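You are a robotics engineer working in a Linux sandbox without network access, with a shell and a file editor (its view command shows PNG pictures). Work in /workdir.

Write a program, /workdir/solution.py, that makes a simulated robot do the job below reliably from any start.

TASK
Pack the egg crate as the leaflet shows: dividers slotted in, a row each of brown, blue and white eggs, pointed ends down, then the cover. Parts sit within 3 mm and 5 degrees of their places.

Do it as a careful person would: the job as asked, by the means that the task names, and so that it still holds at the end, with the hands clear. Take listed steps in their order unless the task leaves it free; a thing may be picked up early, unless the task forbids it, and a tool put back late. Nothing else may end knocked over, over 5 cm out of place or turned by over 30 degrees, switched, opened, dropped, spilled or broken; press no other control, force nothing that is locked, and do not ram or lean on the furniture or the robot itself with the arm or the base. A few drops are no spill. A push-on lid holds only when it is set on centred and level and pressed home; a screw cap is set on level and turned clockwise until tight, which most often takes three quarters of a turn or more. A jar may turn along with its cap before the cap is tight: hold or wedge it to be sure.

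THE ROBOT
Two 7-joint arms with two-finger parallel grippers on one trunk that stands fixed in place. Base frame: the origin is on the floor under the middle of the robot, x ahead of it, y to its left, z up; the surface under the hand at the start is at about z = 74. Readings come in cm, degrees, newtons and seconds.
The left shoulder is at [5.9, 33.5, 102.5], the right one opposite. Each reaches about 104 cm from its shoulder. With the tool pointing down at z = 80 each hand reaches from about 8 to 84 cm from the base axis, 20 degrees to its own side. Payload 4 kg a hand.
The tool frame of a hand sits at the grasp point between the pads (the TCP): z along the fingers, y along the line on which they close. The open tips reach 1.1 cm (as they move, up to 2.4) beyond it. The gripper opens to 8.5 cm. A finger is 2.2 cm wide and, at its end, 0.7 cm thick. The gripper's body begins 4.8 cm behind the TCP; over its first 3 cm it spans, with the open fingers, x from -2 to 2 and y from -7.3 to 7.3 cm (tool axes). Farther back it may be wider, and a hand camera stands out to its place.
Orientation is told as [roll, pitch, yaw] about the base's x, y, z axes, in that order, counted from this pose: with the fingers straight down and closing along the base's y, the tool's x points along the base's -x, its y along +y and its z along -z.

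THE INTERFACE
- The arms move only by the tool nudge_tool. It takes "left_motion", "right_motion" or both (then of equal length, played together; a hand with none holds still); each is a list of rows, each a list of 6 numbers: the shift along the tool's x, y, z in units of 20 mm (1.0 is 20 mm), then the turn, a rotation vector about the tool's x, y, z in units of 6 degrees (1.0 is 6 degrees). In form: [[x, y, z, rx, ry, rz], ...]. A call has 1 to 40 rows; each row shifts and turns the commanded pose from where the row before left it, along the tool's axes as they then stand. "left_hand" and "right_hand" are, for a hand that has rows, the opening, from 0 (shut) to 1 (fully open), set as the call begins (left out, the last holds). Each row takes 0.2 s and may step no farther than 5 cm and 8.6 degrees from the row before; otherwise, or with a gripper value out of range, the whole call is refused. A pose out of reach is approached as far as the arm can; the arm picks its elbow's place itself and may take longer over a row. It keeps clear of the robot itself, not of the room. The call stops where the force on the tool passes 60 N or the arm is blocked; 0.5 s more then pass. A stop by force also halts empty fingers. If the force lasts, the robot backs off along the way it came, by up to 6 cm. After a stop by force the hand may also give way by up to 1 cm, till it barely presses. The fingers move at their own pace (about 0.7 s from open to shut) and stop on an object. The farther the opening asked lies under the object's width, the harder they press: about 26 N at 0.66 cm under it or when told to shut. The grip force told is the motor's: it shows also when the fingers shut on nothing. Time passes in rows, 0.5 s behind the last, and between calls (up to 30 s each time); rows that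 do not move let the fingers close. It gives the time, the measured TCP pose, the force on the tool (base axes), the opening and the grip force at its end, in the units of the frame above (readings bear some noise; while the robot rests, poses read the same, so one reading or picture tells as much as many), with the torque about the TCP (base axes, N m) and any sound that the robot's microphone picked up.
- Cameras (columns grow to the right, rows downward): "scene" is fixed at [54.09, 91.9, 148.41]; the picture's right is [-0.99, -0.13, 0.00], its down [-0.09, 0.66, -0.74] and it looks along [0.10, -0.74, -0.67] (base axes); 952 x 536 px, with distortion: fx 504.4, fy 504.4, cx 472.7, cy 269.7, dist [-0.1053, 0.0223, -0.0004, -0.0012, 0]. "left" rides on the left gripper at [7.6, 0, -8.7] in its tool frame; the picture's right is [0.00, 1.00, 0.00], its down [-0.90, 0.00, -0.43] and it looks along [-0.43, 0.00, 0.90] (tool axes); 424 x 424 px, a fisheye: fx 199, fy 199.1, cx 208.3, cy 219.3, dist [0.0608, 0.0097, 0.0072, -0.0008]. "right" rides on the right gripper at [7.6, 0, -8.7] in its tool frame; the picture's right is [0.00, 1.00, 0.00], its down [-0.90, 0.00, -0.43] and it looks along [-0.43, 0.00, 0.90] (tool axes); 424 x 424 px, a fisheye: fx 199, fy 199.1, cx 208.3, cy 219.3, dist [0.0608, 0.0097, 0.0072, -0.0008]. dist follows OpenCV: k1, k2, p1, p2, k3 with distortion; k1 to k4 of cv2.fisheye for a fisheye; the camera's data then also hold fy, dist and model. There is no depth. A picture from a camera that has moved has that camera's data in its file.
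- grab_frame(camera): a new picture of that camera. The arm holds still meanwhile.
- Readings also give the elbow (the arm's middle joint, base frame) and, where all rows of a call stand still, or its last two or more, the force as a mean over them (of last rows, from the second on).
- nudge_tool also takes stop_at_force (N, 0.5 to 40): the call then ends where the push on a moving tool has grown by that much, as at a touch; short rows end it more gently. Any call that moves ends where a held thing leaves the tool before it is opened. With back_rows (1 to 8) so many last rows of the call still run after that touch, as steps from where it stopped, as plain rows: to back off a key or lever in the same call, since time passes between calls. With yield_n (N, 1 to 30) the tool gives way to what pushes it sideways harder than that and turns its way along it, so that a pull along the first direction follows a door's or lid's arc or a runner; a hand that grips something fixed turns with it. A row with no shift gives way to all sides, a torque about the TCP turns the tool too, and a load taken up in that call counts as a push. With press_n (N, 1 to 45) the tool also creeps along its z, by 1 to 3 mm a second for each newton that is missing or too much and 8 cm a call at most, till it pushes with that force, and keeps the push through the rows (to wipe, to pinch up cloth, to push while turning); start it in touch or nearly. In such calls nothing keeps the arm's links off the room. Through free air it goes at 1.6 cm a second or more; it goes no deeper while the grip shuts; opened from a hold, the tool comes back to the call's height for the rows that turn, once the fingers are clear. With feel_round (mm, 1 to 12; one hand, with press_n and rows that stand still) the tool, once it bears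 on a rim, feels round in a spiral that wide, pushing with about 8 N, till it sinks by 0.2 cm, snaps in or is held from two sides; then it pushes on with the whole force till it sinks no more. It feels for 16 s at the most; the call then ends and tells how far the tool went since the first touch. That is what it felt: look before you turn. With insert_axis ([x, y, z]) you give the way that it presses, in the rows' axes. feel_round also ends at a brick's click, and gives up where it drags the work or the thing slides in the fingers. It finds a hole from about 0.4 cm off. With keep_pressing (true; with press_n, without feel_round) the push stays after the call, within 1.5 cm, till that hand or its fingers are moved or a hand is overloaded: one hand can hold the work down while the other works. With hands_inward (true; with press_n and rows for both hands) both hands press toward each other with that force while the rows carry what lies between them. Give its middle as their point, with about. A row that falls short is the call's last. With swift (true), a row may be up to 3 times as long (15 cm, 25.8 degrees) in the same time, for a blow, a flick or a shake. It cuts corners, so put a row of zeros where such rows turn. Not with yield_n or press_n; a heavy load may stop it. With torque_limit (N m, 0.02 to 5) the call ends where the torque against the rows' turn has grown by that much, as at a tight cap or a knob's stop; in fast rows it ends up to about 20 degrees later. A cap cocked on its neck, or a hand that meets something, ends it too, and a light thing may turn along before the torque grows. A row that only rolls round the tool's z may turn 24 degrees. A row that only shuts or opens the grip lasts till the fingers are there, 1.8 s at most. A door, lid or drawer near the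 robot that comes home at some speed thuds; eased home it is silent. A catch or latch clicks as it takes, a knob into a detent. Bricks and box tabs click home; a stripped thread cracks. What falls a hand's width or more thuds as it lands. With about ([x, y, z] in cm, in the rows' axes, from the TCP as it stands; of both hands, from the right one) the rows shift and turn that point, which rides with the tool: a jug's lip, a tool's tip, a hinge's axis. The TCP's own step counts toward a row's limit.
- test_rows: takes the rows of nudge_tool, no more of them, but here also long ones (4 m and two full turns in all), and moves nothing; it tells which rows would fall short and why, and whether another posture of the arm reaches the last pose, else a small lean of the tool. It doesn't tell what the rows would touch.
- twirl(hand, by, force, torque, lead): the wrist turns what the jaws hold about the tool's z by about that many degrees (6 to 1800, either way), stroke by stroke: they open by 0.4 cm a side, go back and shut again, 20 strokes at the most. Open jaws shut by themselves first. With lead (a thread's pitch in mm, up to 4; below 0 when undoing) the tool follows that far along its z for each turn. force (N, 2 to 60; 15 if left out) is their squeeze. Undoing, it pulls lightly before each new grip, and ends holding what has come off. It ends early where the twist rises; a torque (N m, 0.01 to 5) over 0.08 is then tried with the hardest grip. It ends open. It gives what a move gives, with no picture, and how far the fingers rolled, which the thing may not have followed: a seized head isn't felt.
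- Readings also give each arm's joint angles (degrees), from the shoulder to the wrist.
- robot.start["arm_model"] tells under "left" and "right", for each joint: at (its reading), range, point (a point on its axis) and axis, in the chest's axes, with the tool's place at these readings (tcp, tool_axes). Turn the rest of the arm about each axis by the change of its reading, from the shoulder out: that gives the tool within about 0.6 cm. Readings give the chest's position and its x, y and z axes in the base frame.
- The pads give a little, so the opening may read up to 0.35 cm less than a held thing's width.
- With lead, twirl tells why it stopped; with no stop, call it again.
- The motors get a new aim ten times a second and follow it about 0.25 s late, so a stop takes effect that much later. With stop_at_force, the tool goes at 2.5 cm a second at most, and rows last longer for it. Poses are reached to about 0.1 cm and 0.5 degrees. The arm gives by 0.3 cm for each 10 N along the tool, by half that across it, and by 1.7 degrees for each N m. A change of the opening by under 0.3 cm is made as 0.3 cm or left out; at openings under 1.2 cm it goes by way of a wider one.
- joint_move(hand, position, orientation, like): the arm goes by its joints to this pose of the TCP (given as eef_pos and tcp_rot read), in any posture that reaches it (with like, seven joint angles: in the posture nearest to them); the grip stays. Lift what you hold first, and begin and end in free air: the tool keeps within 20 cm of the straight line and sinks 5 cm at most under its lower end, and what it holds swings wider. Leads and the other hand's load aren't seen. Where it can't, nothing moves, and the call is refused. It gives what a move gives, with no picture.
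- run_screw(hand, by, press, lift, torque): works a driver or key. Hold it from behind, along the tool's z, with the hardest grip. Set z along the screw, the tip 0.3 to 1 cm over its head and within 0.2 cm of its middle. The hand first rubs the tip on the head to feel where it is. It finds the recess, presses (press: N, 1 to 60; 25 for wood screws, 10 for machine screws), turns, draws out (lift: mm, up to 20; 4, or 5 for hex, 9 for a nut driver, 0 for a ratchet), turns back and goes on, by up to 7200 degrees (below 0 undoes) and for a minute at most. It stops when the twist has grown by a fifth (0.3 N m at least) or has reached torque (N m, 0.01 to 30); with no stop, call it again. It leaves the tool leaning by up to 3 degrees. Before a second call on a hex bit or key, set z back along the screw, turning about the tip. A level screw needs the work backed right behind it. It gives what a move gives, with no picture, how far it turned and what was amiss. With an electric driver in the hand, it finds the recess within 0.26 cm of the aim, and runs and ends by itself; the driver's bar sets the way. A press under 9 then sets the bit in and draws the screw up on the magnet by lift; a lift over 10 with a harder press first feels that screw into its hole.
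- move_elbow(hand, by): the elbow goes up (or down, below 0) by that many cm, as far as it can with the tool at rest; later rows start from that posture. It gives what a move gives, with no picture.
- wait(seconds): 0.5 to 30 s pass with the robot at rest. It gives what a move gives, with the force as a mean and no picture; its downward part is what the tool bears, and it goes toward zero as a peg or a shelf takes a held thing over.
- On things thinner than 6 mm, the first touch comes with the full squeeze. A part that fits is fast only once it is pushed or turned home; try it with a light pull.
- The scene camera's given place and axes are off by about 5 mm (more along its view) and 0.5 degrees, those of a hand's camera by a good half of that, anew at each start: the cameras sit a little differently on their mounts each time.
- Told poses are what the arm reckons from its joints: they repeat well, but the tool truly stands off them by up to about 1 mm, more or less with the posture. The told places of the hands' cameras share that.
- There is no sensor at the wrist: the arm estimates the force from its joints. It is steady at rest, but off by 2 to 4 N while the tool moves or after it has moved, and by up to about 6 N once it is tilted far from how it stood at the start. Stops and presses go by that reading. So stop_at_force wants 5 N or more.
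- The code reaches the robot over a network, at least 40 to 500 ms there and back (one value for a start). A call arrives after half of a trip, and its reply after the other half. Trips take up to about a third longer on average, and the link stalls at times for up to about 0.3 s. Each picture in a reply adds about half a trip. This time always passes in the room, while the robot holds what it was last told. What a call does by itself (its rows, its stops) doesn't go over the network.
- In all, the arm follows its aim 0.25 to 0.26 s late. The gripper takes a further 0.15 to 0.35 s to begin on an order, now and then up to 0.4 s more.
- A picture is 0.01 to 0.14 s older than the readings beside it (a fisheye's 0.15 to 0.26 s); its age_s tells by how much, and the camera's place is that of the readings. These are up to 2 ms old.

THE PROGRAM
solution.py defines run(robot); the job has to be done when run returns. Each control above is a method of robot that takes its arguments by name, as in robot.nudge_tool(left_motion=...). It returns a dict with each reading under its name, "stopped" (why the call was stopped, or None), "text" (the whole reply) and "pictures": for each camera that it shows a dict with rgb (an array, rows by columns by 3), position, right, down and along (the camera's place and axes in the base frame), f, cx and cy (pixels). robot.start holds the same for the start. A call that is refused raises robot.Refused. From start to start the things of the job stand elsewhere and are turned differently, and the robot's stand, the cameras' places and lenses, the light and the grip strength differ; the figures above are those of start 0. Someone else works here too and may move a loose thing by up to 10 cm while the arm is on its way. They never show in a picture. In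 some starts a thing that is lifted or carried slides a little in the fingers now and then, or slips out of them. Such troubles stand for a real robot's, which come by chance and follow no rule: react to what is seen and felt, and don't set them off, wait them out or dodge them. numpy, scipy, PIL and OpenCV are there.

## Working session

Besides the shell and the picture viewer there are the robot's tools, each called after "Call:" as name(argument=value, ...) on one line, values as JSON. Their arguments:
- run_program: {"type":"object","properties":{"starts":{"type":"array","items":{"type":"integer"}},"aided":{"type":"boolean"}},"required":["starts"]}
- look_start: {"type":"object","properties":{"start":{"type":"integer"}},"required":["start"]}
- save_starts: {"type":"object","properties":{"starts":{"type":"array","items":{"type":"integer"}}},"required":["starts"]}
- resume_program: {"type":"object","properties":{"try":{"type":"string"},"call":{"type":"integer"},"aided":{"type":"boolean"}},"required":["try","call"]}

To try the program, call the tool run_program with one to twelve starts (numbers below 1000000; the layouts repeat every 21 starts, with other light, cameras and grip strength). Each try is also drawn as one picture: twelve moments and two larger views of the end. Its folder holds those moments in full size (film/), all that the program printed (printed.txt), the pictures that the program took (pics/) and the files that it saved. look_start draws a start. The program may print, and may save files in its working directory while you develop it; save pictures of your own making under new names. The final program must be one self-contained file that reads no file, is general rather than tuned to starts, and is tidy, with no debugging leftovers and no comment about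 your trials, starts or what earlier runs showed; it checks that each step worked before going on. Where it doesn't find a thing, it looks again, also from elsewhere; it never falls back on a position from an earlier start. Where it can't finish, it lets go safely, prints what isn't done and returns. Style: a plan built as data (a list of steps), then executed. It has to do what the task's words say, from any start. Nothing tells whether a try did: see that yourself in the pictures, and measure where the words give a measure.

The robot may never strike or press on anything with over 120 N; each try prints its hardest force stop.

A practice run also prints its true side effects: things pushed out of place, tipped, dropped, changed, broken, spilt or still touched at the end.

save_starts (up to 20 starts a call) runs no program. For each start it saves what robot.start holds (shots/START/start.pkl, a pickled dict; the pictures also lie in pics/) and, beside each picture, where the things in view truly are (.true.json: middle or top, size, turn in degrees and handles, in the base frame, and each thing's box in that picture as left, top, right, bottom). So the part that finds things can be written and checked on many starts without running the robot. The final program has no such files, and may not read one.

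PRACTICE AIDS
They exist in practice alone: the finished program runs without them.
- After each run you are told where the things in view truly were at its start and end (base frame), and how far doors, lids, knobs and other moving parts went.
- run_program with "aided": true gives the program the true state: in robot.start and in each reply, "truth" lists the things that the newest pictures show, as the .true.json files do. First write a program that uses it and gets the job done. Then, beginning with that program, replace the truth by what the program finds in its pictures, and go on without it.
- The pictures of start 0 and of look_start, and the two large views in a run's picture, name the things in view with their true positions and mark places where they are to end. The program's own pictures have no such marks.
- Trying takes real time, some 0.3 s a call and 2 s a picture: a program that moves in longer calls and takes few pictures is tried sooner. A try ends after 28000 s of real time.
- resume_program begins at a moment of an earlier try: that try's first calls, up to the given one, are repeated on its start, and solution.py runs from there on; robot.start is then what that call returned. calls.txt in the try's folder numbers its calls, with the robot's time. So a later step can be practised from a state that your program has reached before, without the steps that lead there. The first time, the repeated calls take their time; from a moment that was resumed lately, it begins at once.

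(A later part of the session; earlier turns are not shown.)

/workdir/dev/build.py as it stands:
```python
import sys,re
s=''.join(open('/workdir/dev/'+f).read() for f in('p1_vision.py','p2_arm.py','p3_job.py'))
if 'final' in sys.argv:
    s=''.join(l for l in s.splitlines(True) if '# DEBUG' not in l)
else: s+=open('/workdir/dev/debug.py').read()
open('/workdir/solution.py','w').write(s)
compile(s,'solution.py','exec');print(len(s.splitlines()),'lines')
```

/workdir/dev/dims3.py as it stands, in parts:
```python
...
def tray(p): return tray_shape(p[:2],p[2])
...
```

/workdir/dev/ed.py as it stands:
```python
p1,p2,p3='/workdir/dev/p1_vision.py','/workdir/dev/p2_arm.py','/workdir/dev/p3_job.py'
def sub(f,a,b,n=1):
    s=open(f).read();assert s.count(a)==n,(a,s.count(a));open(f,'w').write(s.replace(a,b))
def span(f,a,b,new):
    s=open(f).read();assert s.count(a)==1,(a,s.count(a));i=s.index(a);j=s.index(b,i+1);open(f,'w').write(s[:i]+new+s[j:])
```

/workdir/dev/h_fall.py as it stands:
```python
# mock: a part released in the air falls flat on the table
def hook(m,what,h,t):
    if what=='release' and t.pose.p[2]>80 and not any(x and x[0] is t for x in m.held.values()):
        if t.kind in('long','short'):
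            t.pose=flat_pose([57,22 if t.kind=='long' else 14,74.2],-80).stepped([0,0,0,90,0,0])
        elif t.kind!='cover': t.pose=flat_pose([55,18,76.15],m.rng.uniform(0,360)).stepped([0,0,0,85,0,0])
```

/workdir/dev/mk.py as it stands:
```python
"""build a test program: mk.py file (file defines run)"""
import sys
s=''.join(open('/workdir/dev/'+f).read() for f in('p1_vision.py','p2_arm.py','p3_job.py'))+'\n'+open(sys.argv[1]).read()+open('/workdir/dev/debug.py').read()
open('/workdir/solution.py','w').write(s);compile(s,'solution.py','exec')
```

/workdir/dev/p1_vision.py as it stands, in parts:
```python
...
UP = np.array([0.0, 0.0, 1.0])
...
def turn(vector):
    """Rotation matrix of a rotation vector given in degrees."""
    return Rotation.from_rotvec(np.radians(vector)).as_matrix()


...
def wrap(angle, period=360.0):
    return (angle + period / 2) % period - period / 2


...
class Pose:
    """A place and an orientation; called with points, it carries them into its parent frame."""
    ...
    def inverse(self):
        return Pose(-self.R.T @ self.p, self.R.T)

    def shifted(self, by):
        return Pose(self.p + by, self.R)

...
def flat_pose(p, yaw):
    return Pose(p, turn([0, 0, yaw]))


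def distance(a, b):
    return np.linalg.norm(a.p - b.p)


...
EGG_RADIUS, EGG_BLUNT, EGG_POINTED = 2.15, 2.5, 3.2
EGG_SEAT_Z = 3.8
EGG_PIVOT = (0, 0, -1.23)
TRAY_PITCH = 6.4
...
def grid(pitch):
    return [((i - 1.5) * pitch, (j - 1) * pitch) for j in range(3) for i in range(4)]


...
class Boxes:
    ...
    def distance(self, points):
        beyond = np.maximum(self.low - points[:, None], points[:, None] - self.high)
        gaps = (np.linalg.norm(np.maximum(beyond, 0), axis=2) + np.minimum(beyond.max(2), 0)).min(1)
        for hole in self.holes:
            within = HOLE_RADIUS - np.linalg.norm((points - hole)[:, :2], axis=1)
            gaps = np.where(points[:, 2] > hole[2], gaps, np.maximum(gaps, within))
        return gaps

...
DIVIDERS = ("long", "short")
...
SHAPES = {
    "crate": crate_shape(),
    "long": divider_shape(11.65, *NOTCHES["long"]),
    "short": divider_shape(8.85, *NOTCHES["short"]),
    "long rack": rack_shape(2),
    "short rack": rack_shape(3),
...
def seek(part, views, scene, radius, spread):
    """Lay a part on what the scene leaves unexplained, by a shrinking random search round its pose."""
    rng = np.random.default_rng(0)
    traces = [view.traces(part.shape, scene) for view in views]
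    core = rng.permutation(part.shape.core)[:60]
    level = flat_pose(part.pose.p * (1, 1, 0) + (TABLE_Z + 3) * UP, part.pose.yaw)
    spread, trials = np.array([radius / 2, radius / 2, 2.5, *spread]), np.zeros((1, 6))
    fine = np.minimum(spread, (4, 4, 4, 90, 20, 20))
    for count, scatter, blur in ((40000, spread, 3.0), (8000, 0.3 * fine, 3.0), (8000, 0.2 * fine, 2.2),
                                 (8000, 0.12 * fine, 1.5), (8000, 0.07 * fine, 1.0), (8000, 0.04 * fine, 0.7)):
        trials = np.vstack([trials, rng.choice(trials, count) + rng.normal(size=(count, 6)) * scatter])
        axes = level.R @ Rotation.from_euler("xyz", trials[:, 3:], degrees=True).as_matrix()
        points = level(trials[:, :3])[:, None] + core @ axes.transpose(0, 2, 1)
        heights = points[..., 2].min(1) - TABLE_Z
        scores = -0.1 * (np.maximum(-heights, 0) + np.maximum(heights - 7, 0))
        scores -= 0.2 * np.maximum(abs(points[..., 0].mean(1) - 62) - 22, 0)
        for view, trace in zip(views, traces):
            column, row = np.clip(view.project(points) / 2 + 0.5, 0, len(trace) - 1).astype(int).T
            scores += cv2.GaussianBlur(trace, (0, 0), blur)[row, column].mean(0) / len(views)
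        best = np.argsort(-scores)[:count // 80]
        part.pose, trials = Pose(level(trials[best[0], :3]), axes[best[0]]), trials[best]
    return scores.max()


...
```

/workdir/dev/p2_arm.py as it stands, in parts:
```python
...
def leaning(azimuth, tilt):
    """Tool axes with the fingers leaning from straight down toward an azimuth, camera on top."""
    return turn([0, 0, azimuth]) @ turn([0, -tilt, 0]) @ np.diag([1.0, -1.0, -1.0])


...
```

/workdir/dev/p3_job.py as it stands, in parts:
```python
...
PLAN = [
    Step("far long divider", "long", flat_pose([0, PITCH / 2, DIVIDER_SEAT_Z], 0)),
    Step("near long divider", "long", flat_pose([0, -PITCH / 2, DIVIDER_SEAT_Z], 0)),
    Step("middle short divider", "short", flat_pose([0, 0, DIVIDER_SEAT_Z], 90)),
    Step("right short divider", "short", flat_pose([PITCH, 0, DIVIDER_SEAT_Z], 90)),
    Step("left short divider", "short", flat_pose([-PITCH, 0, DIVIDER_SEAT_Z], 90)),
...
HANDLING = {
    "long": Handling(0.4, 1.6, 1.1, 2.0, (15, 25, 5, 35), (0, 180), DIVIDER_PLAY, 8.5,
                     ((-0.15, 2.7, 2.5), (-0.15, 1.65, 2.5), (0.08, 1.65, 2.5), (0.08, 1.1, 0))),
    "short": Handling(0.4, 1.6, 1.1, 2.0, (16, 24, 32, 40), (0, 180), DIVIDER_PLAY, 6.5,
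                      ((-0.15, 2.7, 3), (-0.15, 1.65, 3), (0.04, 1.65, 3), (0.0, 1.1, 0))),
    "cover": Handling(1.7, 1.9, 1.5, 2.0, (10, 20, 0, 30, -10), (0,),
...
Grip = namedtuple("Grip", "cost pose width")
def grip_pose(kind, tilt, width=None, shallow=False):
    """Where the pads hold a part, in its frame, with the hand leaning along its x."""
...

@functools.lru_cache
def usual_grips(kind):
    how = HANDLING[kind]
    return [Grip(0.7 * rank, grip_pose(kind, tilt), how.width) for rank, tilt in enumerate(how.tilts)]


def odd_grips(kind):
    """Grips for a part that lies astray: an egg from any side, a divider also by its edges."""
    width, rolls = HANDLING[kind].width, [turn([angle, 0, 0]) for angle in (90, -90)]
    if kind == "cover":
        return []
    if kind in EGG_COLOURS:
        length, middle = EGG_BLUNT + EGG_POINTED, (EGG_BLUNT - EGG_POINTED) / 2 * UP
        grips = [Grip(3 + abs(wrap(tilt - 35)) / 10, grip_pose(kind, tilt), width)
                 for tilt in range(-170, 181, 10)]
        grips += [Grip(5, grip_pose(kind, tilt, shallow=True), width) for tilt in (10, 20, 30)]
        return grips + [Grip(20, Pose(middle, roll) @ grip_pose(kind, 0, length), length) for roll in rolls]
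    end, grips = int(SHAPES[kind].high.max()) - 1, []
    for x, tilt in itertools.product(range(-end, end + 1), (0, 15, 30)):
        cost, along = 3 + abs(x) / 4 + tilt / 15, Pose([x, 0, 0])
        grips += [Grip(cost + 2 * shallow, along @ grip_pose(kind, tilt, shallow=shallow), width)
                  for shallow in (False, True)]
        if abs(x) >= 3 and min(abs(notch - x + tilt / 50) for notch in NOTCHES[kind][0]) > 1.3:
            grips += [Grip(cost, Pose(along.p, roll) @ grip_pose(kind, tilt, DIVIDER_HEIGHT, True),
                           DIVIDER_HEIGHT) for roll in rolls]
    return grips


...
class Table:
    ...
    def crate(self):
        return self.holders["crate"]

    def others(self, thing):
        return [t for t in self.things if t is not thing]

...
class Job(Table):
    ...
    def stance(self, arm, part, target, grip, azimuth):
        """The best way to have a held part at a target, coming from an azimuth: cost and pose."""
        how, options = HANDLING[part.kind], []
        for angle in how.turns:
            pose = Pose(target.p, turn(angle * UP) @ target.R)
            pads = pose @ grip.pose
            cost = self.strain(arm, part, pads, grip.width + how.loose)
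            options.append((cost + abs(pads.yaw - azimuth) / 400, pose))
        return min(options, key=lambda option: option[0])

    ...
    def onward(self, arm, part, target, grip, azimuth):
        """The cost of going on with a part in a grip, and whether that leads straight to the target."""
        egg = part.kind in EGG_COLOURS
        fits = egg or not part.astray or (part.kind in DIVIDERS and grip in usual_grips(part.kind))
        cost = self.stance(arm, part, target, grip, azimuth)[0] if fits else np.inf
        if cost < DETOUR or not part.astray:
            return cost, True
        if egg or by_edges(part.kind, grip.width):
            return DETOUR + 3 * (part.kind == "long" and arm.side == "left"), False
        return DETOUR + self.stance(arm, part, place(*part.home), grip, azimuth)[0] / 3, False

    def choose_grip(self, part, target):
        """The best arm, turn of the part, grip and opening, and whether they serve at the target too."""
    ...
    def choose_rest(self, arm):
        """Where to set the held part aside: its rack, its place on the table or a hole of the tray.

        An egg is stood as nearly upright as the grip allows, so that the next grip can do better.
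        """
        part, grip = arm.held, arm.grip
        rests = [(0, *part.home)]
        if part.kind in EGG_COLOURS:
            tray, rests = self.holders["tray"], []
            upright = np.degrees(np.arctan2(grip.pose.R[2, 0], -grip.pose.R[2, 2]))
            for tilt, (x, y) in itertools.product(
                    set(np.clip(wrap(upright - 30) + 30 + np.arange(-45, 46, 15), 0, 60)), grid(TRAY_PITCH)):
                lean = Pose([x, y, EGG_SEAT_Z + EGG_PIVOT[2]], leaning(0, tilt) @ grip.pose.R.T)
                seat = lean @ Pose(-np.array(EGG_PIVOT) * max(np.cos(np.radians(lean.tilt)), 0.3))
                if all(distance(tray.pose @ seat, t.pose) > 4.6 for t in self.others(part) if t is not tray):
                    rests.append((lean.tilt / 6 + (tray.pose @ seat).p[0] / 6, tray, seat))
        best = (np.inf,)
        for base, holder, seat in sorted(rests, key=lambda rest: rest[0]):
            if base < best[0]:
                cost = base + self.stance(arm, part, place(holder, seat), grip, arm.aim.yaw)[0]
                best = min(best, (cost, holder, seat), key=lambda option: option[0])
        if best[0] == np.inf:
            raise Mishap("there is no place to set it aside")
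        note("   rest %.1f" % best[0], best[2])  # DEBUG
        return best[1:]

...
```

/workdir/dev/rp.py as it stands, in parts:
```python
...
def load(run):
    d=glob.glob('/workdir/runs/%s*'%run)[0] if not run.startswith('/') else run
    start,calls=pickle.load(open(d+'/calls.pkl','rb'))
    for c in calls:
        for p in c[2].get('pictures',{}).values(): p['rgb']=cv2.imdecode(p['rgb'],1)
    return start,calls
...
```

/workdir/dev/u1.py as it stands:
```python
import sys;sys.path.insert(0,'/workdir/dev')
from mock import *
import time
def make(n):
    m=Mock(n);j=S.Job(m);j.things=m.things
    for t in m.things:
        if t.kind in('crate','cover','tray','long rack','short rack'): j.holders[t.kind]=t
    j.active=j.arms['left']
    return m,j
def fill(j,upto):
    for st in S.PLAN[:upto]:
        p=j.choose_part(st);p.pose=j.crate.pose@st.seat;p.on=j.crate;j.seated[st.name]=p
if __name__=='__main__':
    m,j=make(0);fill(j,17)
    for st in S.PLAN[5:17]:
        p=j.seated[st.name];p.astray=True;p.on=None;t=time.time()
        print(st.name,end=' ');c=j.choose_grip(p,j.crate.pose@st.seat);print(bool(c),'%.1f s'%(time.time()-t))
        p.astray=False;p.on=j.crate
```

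```bash
cd /workdir; grep -n "no place" runs/018_start17/notes.txt | head -2; n=$(grep -n "no place" runs/018_start17/notes.txt | head -1 | cut -d: -f1); sed -n "$((n-14)),$((n+2))p" runs/018_start17/notes.txt | cut -c1-230; grep -n "out of reach" runs/018_start13/notes.txt runs/018_start19/notes.txt | head -3; for r in 13 19; do grep recognise runs/018_start$r/notes.txt | tail -1 | cut -c1-150;  grep "agree crate" runs/018_start$r/notes.txt | tail -1; tail -1 runs/018_start$r/printed.txt; done
```

```text
327:PRINT blue egg 2: there is no place to set it aside
330:PRINT blue egg 2: there is no place to set it aside
  [picture 65 left call 278]
  [picture 66 left call 280]
  [picture 67 left call 282]
  [picture 68 left call 284]
   agree crate <74.01 14.64 74.02 y-86.7 t0.0> 0.76/1233 bare 0.00
   recognise blue evidence 0.72 <77.77 9.39 79.70 y-39.4 t25.9> score 0.61 <77.65 9.36 79.75 y-96.1 t140.2> [0.31 0.61 0.29 0.31 0.31 0.14 0.09 0.2  0.3  0.09 0.61 0.61]
STEP blue egg 2
   option 32.42 left turn 90 grip 16.5 <1.41 0.00 -0.71 y180.0 t80.0> (5.5, False) <76.96 9.15 81.15 y-15.9 t137.2>
  [picture 69 left call 286]
   measure blue <77.70 9.34 79.75 y-177.3 t140.2> 1.00/64 True
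   hold 4.12 17.3 [-3.1 -1.6  4.8]
   hold 4.12 17.1 [ 0.7 -2.4  1.3]
STEP blue egg 2
   hold 4.12 17.1 [ 0.7 -2.4  1.3]
PRINT blue egg 2: there is no place to set it aside
STEP blue egg 2
   hold 4.12 17.1 [ 0.7 -2.4  1.3]
runs/018_start13/notes.txt:523:PRINT white egg 1: it is out of reach
runs/018_start13/notes.txt:535:PRINT white egg 1: it is out of reach
runs/018_start13/notes.txt:547:PRINT white egg 1: it is out of reach
   recognise white evidence 0.45 <63.55 7.75 78.72 y-65.6 t23.8> score 0.76 <63.84 7.76 77.64 y-129.9 t55.3> [0.36 0.28 0.22 0.29 0.17 0.76 0.76 0.34 
   agree crate <68.62 16.63 74.00 y-80.6 t0.0> 0.75/1219 bare 0.00
Not done: white egg 1, white egg 3, white egg 4, cover
   recognise white evidence 0.45 <64.56 21.57 78.56 y25.2 t87.6> score 0.76 <64.44 21.21 77.80 y-59.5 t41.4> [0.76 0.33 0.38 0.34 0.27 0.27 0.76 0.42 
   agree crate <70.07 12.89 73.98 y-94.5 t0.0> 0.74/1446 bare 0.00
Not done: white egg 1, white egg 3, white egg 4, cover
```

```bash
cd /workdir; cat > /tmp/e1.py <<'E'
import sys;sys.path.insert(0,'/workdir/dev')
from ed import *
span(p3,'''        length, middle = EGG_BLUNT + EGG_POINTED''','''    end, grips = int(SHAPES''','''        grips = [Grip(3 + abs(wrap(tilt - 35)) / 10 + 4 * shallow, grip_pose(kind, tilt, shallow=shallow), width)
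                 for tilt in range(-170, 181, 10) for shallow in (False, True)]
        for slant, tilt in itertools.product((-90, -40, -20, 20, 40, 90), range(-165, 181, 15)):
            axes, points = turn([slant, 0, 0]), SHAPES[kind].points
            ends = points[[(points @ axes[:, 1]).argmin(), (points @ axes[:, 1]).argmax()]]
            across = (ends[1] - ends[0]) @ axes[:, 1]
            if tilt == 0 or abs(slant) < 90:
                grips.append(Grip(22 + abs(slant) / 10,
                                  Pose(ends.mean(0), axes) @ grip_pose(kind, tilt, across), across))
        return grips
''')
sub(p3,'''def odd_grips(kind):''','''@functools.lru_cache
def odd_grips(kind):''')
sub(p3,'''        how, options = HANDLING[part.kind], []
        for angle in how.turns:
            pose = Pose(target.p, turn(angle * UP) @ target.R)
''','''        how, pivot, options = HANDLING[part.kind], target(EGG_PIVOT), []
        for angle in how.turns:
            pose = flat_pose(pivot, angle) @ target.shifted(-pivot)
''')
sub(p3,'''        fits = egg or not part.astray or (part.kind in DIVIDERS and grip in usual_grips(part.kind))
''','''        fits = (not part.astray or (egg and grip.width == HANDLING[part.kind].width)
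                or (part.kind in DIVIDERS and grip in usual_grips(part.kind)))
''')
span(p3,'''            for tilt, (x, y) in itertools.product(
''','''        best = (np.inf,)
        for base, holder''','''            for tilt, (x, y) in itertools.product({np.clip(upright, 0, 60), *range(0, 61, 15)}, grid(TRAY_PITCH)):
                axes = leaning(0, tilt) @ grip.pose.R.T
                seat = Pose([x, y, EGG_SEAT_Z] - (axes @ EGG_PIVOT) * (1, 1, 0), axes)
                seat.p[2] -= 0.4 * np.sin(np.radians(seat.tilt))
                if all(distance(tray.pose @ seat, t.pose) > 4.6 for t in self.others(part) if t is not tray):
                    rests.append((seat.tilt / 6 + (tray.pose @ seat).p[0] / 6, tray, seat))
''')
E
python3 /tmp/e1.py; python3 dev/build.py; cat > dev/u5.py <<'E'
from u1 import *
S.note=lambda *a:None
import collections
m,j=make(int(sys.argv[1]));rng=np.random.default_rng(1);cnt=collections.Counter();T=0
done=0
for k in range(24):
    m,j=make(int(sys.argv[1]));n=int(rng.integers(7,18));fill(j,n)
    st=S.PLAN[int(rng.integers(5,n))];p=j.seated[st.name];lean=rng.choice([15,30,42,55,75,90]);az=rng.uniform(0,360)
    R=S.turn([0,0,az])@S.turn([lean,0,0]);c=(j.crate.pose@st.seat).p
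    off=R[:,2]*(1,1,0)*1.23*(1 if lean<50 else .7 if lean<60 else .3)
    p.pose=S.Pose(c+off+[0,0,0 if lean<50 else -.16 if lean<60 else 0.1],R);p.astray=True;p.on=None
    t=time.time();c=j.choose_grip(p,j.crate.pose@st.seat);T=time.time()-t
    r=None
    if c:
        arm,angle,grip,opening,direct=c
        p.pose=p.pose@S.flat_pose([0,0,0],angle);arm.held=p;arm.held_pose=grip.pose.inverse();arm.width=grip.width;arm.aim=p.pose@grip.pose
        if not direct:
            try: r='rest %.0f'%j.choose_rest(arm)[1].tilt
            except S.Mishap as e: r=str(e)
    print(n,st.name,lean,'%.0f'%az,c and (c[0].side,'%.1f'%c[2].cost,'%.2f'%c[2].width,c[4]),r,'%.1fs'%T)
E
cd dev; python3 u5.py 13
```

```text
1806 lines
12 brown egg 4 75 52 ('left', '8.5', '4.30', False) rest 30 1.3s
17 white egg 1 90 112 ('left', '11.5', '4.30', False) rest 20 3.7s
16 blue egg 3 30 147 ('left', '13.5', '4.30', False) rest 30 5.1s
16 blue egg 1 55 10 () None 4.7s
16 white egg 2 90 119 ('left', '24.0', '4.49', False) rest 36 4.1s
12 brown egg 4 75 109 () None 3.1s
8 brown egg 1 90 145 ('left', '9.5', '4.30', False) rest 55 2.3s
8 brown egg 3 30 94 () None 3.7s
7 brown egg 1 15 175 ('left', '8.5', '4.30', True) None 1.6s
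10 brown egg 2 90 346 ('left', '24.0', '4.49', False) rest 76 3.4s
8 brown egg 3 30 100 () None 3.7s
12 blue egg 4 15 349 ('left', '7.5', '4.30', True) None 2.5s
11 brown egg 4 30 224 ('left', '11.5', '4.30', False) rest 10 4.9s
8 brown egg 1 75 221 ('left', '13.5', '4.30', False) rest 85 3.0s
15 white egg 1 42 190 ('left', '7.5', '4.30', True) None 2.5s
7 brown egg 1 42 22 ('left', '8.5', '4.30', True) None 2.1s
12 blue egg 3 75 213 ('left', '10.5', '4.30', False) rest 10 3.0s
16 white egg 2 30 302 () None 5.9s
13 blue egg 3 75 271 () None 4.8s
12 brown egg 2 15 295 ('left', '9.5', '4.30', True) None 2.9s
7 brown egg 1 75 69 ('left', '14.5', '4.30', False) rest 65 3.0s
15 blue egg 4 75 69 ('left', '7.5', '4.30', False) rest 20 1.4s
12 brown egg 2 30 310 ('left', '12.5', '4.30', False) rest 20 5.8s
16 white egg 1 90 170 ('left', '24.0', '4.49', False) rest 90 4.1s
```

```bash
cd /workdir; cat > /tmp/e1.py <<'E'
import sys;sys.path.insert(0,'/workdir/dev')
from ed import *
span(p3,'''        for slant, tilt in itertools.product((-90''','''        return grips
''','''        for slant in (-90, -40, -20, 20, 40, 90):
            axes, points = turn([slant, 0, 0]), SHAPES[kind].points
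            ends = points[[(points @ axes[:, 1]).argmin(), (points @ axes[:, 1]).argmax()]]
            middle, across = Pose(ends.mean(0), axes), (ends[1] - ends[0]) @ axes[:, 1]
            grips += [Grip(22 + abs(slant) / 10, middle @ grip_pose(kind, tilt, across, True), across)
                      for tilt in (range(-170, 181, 10) if abs(slant) < 90 else [0])]
''')
E
python3 /tmp/e1.py; python3 dev/build.py; cd dev; python3 u5.py 13
```

```text
1805 lines
12 brown egg 4 75 52 ('left', '8.5', '4.30', False) rest 30 1.3s
17 white egg 1 90 112 ('left', '11.5', '4.30', False) rest 20 4.8s
16 blue egg 3 30 147 ('left', '13.5', '4.30', False) rest 30 6.6s
16 blue egg 1 55 10 () None 6.0s
16 white egg 2 90 119 ('right', '24.0', '4.49', False) rest 53 5.4s
12 brown egg 4 75 109 ('left', '24.0', '4.49', False) rest 44 4.1s
8 brown egg 1 90 145 ('left', '9.5', '4.30', False) rest 55 2.9s
8 brown egg 3 30 94 () None 4.8s
7 brown egg 1 15 175 ('left', '8.5', '4.30', True) None 1.5s
10 brown egg 2 90 346 ('left', '24.0', '4.49', False) rest 71 4.7s
8 brown egg 3 30 100 ('left', '26.0', '4.93', False) rest 42 4.7s
12 blue egg 4 15 349 ('left', '7.5', '4.30', True) None 2.5s
11 brown egg 4 30 224 ('left', '11.5', '4.30', False) rest 10 5.3s
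8 brown egg 1 75 221 ('left', '13.5', '4.30', False) rest 85 3.7s
15 white egg 1 42 190 ('left', '7.5', '4.30', True) None 2.4s
7 brown egg 1 42 22 ('left', '8.5', '4.30', True) None 2.0s
12 blue egg 3 75 213 ('left', '10.5', '4.30', False) rest 10 3.4s
16 white egg 2 30 302 () None 7.0s
13 blue egg 3 75 271 ('left', '26.0', '4.93', False) rest 67 5.5s
12 brown egg 2 15 295 ('left', '9.5', '4.30', True) None 2.8s
7 brown egg 1 75 69 ('left', '14.5', '4.30', False) rest 65 3.4s
15 blue egg 4 75 69 ('left', '7.5', '4.30', False) rest 20 1.3s
12 brown egg 2 30 310 ('left', '12.5', '4.30', False) rest 20 5.9s
16 white egg 1 90 170 ('left', '24.0', '4.49', False) rest 90 4.4s
```

```bash
cd /workdir; cat dev/t10.py | head -50; cat dev/debug.py; cat dev/sab.py dev/x_sab.py
```

```text
import sys,time;sys.path.insert(0,'/workdir/dev')
from drops import *
from ov import draw
from solution import *
from multiprocessing import Pool
def one(d):
    V,T,part=build(d);t0=time.time();part.stray=True;egg=part.kind in EGG_COLOURS
    sc=seek(part,V[:3],T,24,(0,0,0) if egg else (8,8,12) if part.kind=='cover' else (90,8,25));p0=part.pose
    out='%-10s %-6s %.2f %s'%(d['name'][5:],part.kind,sc,p0)
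    for VV in (V[:3],V):
        base=flat_pose(part.pose.p,part.pose.yaw) if egg else part.pose
        if part.kind in DIVIDERS:
            x=base.R[:,0];y=unit(np.cross(UP,x));base=Pose(base.p,np.c_[x,y,np.cross(x,y)])
        flips=[(0,0,0)] if part.kind=='cover' else [(a,0,0) for a in(0,90,-90,50,-50)] if not egg else [(0,0,0),(180,0,0)]+[turn(a*UP)@[t,0,0] for t in(55,115) for a in range(0,360,72)]
        res=[]
        for f in flips:
            part.pose=base.stepped([0,0,0,*f])
            r=fit([part],VV,T,range(6),(6,4,3,2,2),(2,2,2,40,40,.1) if egg else (1,1,1,1,4,4) if part.kind!='cover' else (2,2,2,8,8,8));gap=least_gap(part.pose(part.shape.points),T);res.append((r.closeness-.3*min(abs(gap),1),r.share,part.pose,gap))
        if part.kind in DIVIDERS: out+='\n'+' | '.join('%.2f t%.0f g%.2f'%(r[0],r[2].tilt,r[3]) for r in res)
        res.sort(key=lambda r:-r[0]);part.pose=res[0][2]
        other=[r for r in res if angle_between(r[2].R[:,2],part.pose.R[:,2])>20]
        c=part.pose([0,0,-.35*egg])
        out+='\n      %.2f %.2f (next %.2f) %s tilt %.0f gap %.2f'%(*res[0][:2],other[0][0] if other else 0,c.round(1),part.pose.tilt,res[0][3])
    if part.kind in DIVIDERS: out+=str(np.array([v.notch_lead(part) for v in V]).round(1))
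    tr=d['truth'][1];out+='   TRUE %s %s'%(tr['centre'],tr['tilt'])+' %.0fs'%(time.time()-t0)
    im=draw(V[-1],[part],T,2,2,(50,20,374,310));cv2.putText(im,d['name'][5:],(4,16),0,.55,(0,255,255),1)
    return out,im
if __name__=='__main__':
    R=Pool(2).map(one,[d for d in cases() if len(sys.argv)<2 or d['name'][5:] in sys.argv]);print('\n'.join(r[0] for r in R));mont([r[1] for r in R],3,'/tmp/m.png',.85)


# DEBUG harness
import pickle, time, traceback, sys
np.set_printoptions(suppress=True, linewidth=220, precision=2)
Pose.__repr__ = lambda s: "<%.2f %.2f %.2f y%.1f t%.1f>" % (*s.p, s.yaw, s.tilt)
_LOG = []
_OUT = [None]
def note(*a):
    print(*a, file=_OUT[0] or sys.stdout, flush=True)
class _Recorder:
    def __init__(s, robot):
        s._r = robot; s.start = robot.start; s.Refused = robot.Refused; s.calls = []; s.n = 0
    def __getattr__(s, name):
        f = getattr(s._r, name)
        def call(**k):
            r = f(**k); s.calls.append((name, k, r))
            if r.get("stopped"): note("   !! call %d t=%s stopped: %s" % (len(s.calls), r.get("t"), r["stopped"]))
            extra = [l for l in r.get("text", "").split("\n") if l and not l.startswith(("t:", "left_", "right_", "chest", "truth", "left joints", "right joints")) and name != "grab_frame"]
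            if extra and not r.get("stopped"): note("   .. call %d" % len(s.calls), " | ".join(extra)[:300])
            if name == "grab_frame": note("  [picture %d %s call %d]" % (s.n, k["camera"], len(s.calls))); s.n += 1
            return r
        return call
_run = run
def run(robot):
    import builtins
    replay = getattr(robot, "is_replay", False) is True
    if not replay: _OUT[0] = open("notes.txt", "w")
    rec = _Recorder(robot)
    g = globals()
    g["print"] = lambda *a, **k: builtins.print(*a, **k) if "file" in k or replay else (builtins.print("PRINT", *a, file=_OUT[0], flush=True), "Not done" in str(a) and builtins.print(*a))
    try:
        _run(rec)
    except Exception:
        note(traceback.format_exc()); builtins.print('CRASH', traceback.format_exc().splitlines()[-1])
    finally:
        if not replay:
            for c in rec.calls:
                for p in c[2].get("pictures", {}).values():
                    p["rgb"] = cv2.imencode(".png", p["rgb"])[1]
            pickle.dump((rec.start, rec.calls), open("calls.pkl", "wb"))

# practice only: let go of the held part during its carry
_DROP = [None]
_play = Arm.play
def _play_with_drop(s, rows, opening=None, **options):
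    if _DROP[0] is not None and s.held and len(rows) > 3 and abs(np.array(rows)[:, :3]).sum() > 3 and s.pose.p[2] > 81:
        k = int(_DROP[0] * (len(rows) - 2)); _DROP[0] = None; how = HANDLING[s.held.kind]
        if k: _play(s, rows[:k])
        _play(s, (rows[k:] + 3 * STILL)[:3], how.width + 0.9)
        _play(s, 2 * STILL)
        _play(s, 4 * STILL, how.width - how.squeeze)
        s.aim = s.pose; note("   !! dropped on purpose at", s.pose)
        return True
    return _play(s, rows, opening, **options)
Arm.play = _play_with_drop
"""sab.py SEED NSTEPS 'wanted dict' -> solution.py with practice drops"""
import sys,subprocess
s=open('/workdir/dev/x_sab.py').read()+'''
SEED = %s
_plain = run
def run(robot):
    del PLAN[%s:]
    sabotage(robot, %s)
    _plain(robot)
'''%tuple(sys.argv[1:4])
open('/tmp/x_test.py','w').write(s);subprocess.run(['python3','/workdir/dev/mk.py','/tmp/x_test.py'])
_line_up = Job.line_up
def sabotage(robot, wanted):
    """wanted: {kind: [numbers of careful carries of that kind at which to drop]}"""
    rng = np.random.default_rng(int(robot.start["pictures"]["scene"]["rgb"].astype(int).sum()) + SEED)
    count = Counter()
    def line_up(s, arm, holder, seat, careful):
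        kind = arm.held.kind
        if careful and arm.pose.p[2] > 81 and distance(arm.pose, holder.pose @ seat) > 14:
            count[kind] += 1
            if count[kind] in wanted.get(kind, ()): _DROP[0] = rng.uniform(0.05, 0.95)
        return _line_up(s, arm, holder, seat, careful)
    Job.line_up = line_up
```

```bash
cd /workdir; grep -h "^PRINT" runs/01[2-8]*/notes.txt | sed 's/^PRINT [^:]*: //' | cut -c1-60 | sort | uniq -c | sort -rn | head -20; grep -l "has been moved\|was not where" runs/*/notes.txt; cat dev/sum.py
```

```text
     78 it is out of reach
     48 it is not in the hand
     34 it has shifted in the fingers
     19 it is not to be found
     17 there is no place to set it aside
     15 the other hand cannot take it
     14 it could not be lined up with its seat
     13 PRINT The crate is packed.
      9 it is not as expected
      9 gave up
      8 the fingers met something
      7 it does not sit well
      5 it leans
      5 it is not in its holder
      4 near long divider, middle short divider, right short divider
      4 gave up on the near long divider
      3 the left arm does not get there
      2 white egg 1, white egg 3, white egg 4, cover
      2 gave up on the white egg 1
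      1 white egg 3, white egg 4, cover
runs/013_start11/notes.txt
"""sum.py PREFIX: prints, stops, and true tilts / seat errors at the last time each part was seen"""
import sys,glob,re,pickle,numpy as np
for d in sorted(glob.glob('/workdir/runs/%s_*'%sys.argv[1]),key=lambda s:int(s.split('start')[-1].split('_')[0]) if 'start' in s else 0):
    try: L=open(d+'/notes.txt').read().split('\n')
    except Exception: print(d,'no notes');continue
    print('==',d.split('/')[-1],'inspections',sum('INSPECT' in l for l in L))
    last=None;n=0
    for l in L:
        if l.startswith(('PRINT','Traceback')) or '!!' in l or 'Error' in l:
            if l==last: continue
            print('  ',l.strip()[:150]);last=l
    f=lambda pat:np.array([float(x) for l in L for x in re.findall(pat,l)])
    for name,pat in(('div',r'sits (?:long|short) (-?[\d.]+)'),('egg1',r'sits \w+ t([\d.]+) [\d.]+/\d\d '),('egg4',r'sits \w+ t([\d.]+) [\d.]+/\d\d\d '),('tray',r'^   tilt ([\d.]+)')):
        v=f(pat)
        if len(v): print('   %s n%d %.2f..%.2f'%(name,len(v),v.min(),v.max()),end='')
    print('  ',[l.strip()[11:] for l in L if 'sits cover' in l])
```

```bash
cd /workdir; cat > dev/moved.py <<'E'
import sys,glob,pickle,numpy as np,os
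for d in sorted(glob.glob('/workdir/runs/%s*'%sys.argv[1])):
    if not os.path.exists(d+'/calls.pkl'): continue
    s,c=pickle.load(open(d+'/calls.pkl','rb'))
    if not s.get('truth'): continue
    prev=s['truth'];out=[]
    for i,x in enumerate(c):
        T=x[2].get('truth')
        if not T: continue
        held=min(x[2]['left_gripper_force'],99)>3 or x[2]['right_gripper_force']>3
        tcp=[np.array(x[2][k+'_eef_pos']) for k in('left','right')]
        for t in T:
            same=[p for p in prev if p['name']==t['name']]
            if same:
                dd=min(np.linalg.norm(np.subtract(p['centre'],t['centre'])) for p in same)
                if dd>1 and min(np.linalg.norm(q-t['centre']) for q in tcp)>16 and len(same)==sum(u['name']==t['name'] for u in T): out.append((i,t['name'],round(dd,1)))
        prev=T
    if out: print(os.path.basename(d),len(c),out[:5])
E
python3 dev/moved.py 01 | cut -c1-220; grep -n -B6 "has been moved\|was not where" runs/013_start11/notes.txt | cut -c1-150 | head -20
```

```text
79-   agree long rack <50.03 35.40 73.98 y-93.2 t0.0> 0.39/180 bare 0.00
80-   agree long rack <49.82 31.61 73.98 y-93.2 t0.0> 0.25/228 bare 0.25
81-   agree long rack <50.08 36.34 73.98 y-93.2 t0.0> 0.31/188 bare 0.01
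82-   agree long rack <49.69 29.63 73.98 y-93.0 t0.0> 0.24/264 bare 0.35
83-  [picture 18 left call 51]
84-   agree long rack <49.92 35.38 73.98 y-92.0 t0.0> 0.59/187 bare 0.00
85:PRINT near long divider: it was not where it had beenTraceback (most recent call last):
  File "/workdir/dev/moved.py", line 10, in <module>
    held=min(x[2]['left_gripper_force'],99)>3 or x[2]['right_gripper_force']>3
             ~~~~^^^^^^^^^^^^^^^^^^^^^^
KeyError: 'left_gripper_force'
```

```bash
cd /workdir; sed -i '/held=min/d; s/if not T: continue/if not T or "left_eef_pos" not in x[2]: continue/' dev/moved.py; python3 dev/moved.py 01 | cut -c1-220
```

```text
014_start0 195 [(149, 'brown egg', np.float64(9.6)), (150, 'brown egg', np.float64(4.5)), (174, 'blue egg', np.float64(4.3))]
014_start5 229 [(187, 'brown egg', np.float64(2.2))]
```

```bash
cd /workdir; cat > /tmp/e1.py <<'E'
import sys;sys.path.insert(0,'/workdir/dev')
from ed import *
sub(p1,"abs(points[..., 0].mean(1) - 62) - 22, 0)","abs(points[..., 0].mean(1) - 65) - 25, 0)")
E
python3 /tmp/e1.py; python3 dev/build.py; cd dev; (timeout 550 python3 mock.py 3 > /tmp/mk3.out 2>&1 &); timeout 550 python3 mock.py 5 h_fall.py | tail -5; sleep 5; tail -5 /tmp/mk3.out; grep "^PRINT" /tmp/mock5.txt | head
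```

```text
1805 lines
The crate is packed.
MOCK done 267 calls 88 pictures
```

```bash
cd /workdir; cat dev/h_fall.py; tail -3 /tmp/mock5.txt; tail -3 /tmp/mock3.txt; ps aux | grep mock | head -3; tail -20 dev/mock.py
```

```text
# mock: a part released in the air falls flat on the table
def hook(m,what,h,t):
    if what=='release' and t.pose.p[2]>80 and not any(x and x[0] is t for x in m.held.values()):
        if t.kind in('long','short'):
            t.pose=flat_pose([57,22 if t.kind=='long' else 14,74.2],-80).stepped([0,0,0,90,0,0])
        elif t.kind!='cover': t.pose=flat_pose([55,18,76.15],m.rng.uniform(0,360)).stepped([0,0,0,85,0,0])
  [picture 87 left call 353]
   agree crate <72.02 16.04 74.09 y-89.8 t0.0> 0.87/1099 bare 0.00
   sits cover <-0.02 0.02 -0.16 y-0.1 t0.2> 0.98/1755
  [picture 91 left call 361]
   agree crate <68.42 13.19 74.08 y-84.0 t0.0> 0.88/1108 bare 0.00
   sits cover <-0.02 0.03 -0.15 y0.1 t0.2> 0.99/1784
agent     6176  0.0  0.0   4320  2652 ?        S    05:24   0:00 grep mock
        d,su=S.cast(s.things+[v.hand,Thing('hand',s.pose[o],shape=S.hand_shape(s.open[o]))],v.eye.p,rays)
        pads=S.cast([v.pads],v.eye.p,rays)[0]<d+.3;X=v.eye.p+rays*np.minimum(d,1e3)[:,None]
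        for t in s.things:
            if t.kind=='crate':
                i=np.flatnonzero(su==S.PALE);q=t.pose.inverse()(X[i]);su[i[np.linalg.norm(q[:,None]-t.shape.holes,axis=2).min(1)<S.HOLE_RADIUS]]=S.HOLE
        im=S.PALETTE[su];im[pads]=(70,72,75)
        im=cv2.GaussianBlur(im.reshape(424,424,3),(0,0),.9)+s.rng.normal(0,2,(424,424,3))
        p['rgb']=np.clip(im,0,255).astype(np.uint8);s.pics.append(p['rgb']);return {'pictures':{h:p},'text':''}
    def report(s):
        c=s.things[0].pose
        for st in S.PLAN:
            t=min((t for t in s.things if t.kind==st.kind),key=lambda t:S.distance(t.pose,c@st.seat));d=S.distance(t.pose,c@st.seat)
            if d>.3 or t.pose.tilt>5: print('MOCK off:',st.name,'%.2f %.1f'%(d,t.pose.tilt))
        print('MOCK done',s.n,'calls',len(s.pics),'pictures')
if __name__=='__main__':
    g={'S':S,'np':np,'Pose':Pose,'turn':turn,'UP':UP,'flat_pose':flat_pose}
    if len(sys.argv)>2: exec(open(sys.argv[2]).read(),g)
    m=Mock(int(sys.argv[1]),g.get('hook'))
    if 'setup' in g: g['setup'](m)
    S._OUT[0]=open('/tmp/mock%s.txt'%sys.argv[1],'w');S.run(m);m.report();pickle.dump(m.pics,open('/tmp/mockpics.pkl','wb'))
```

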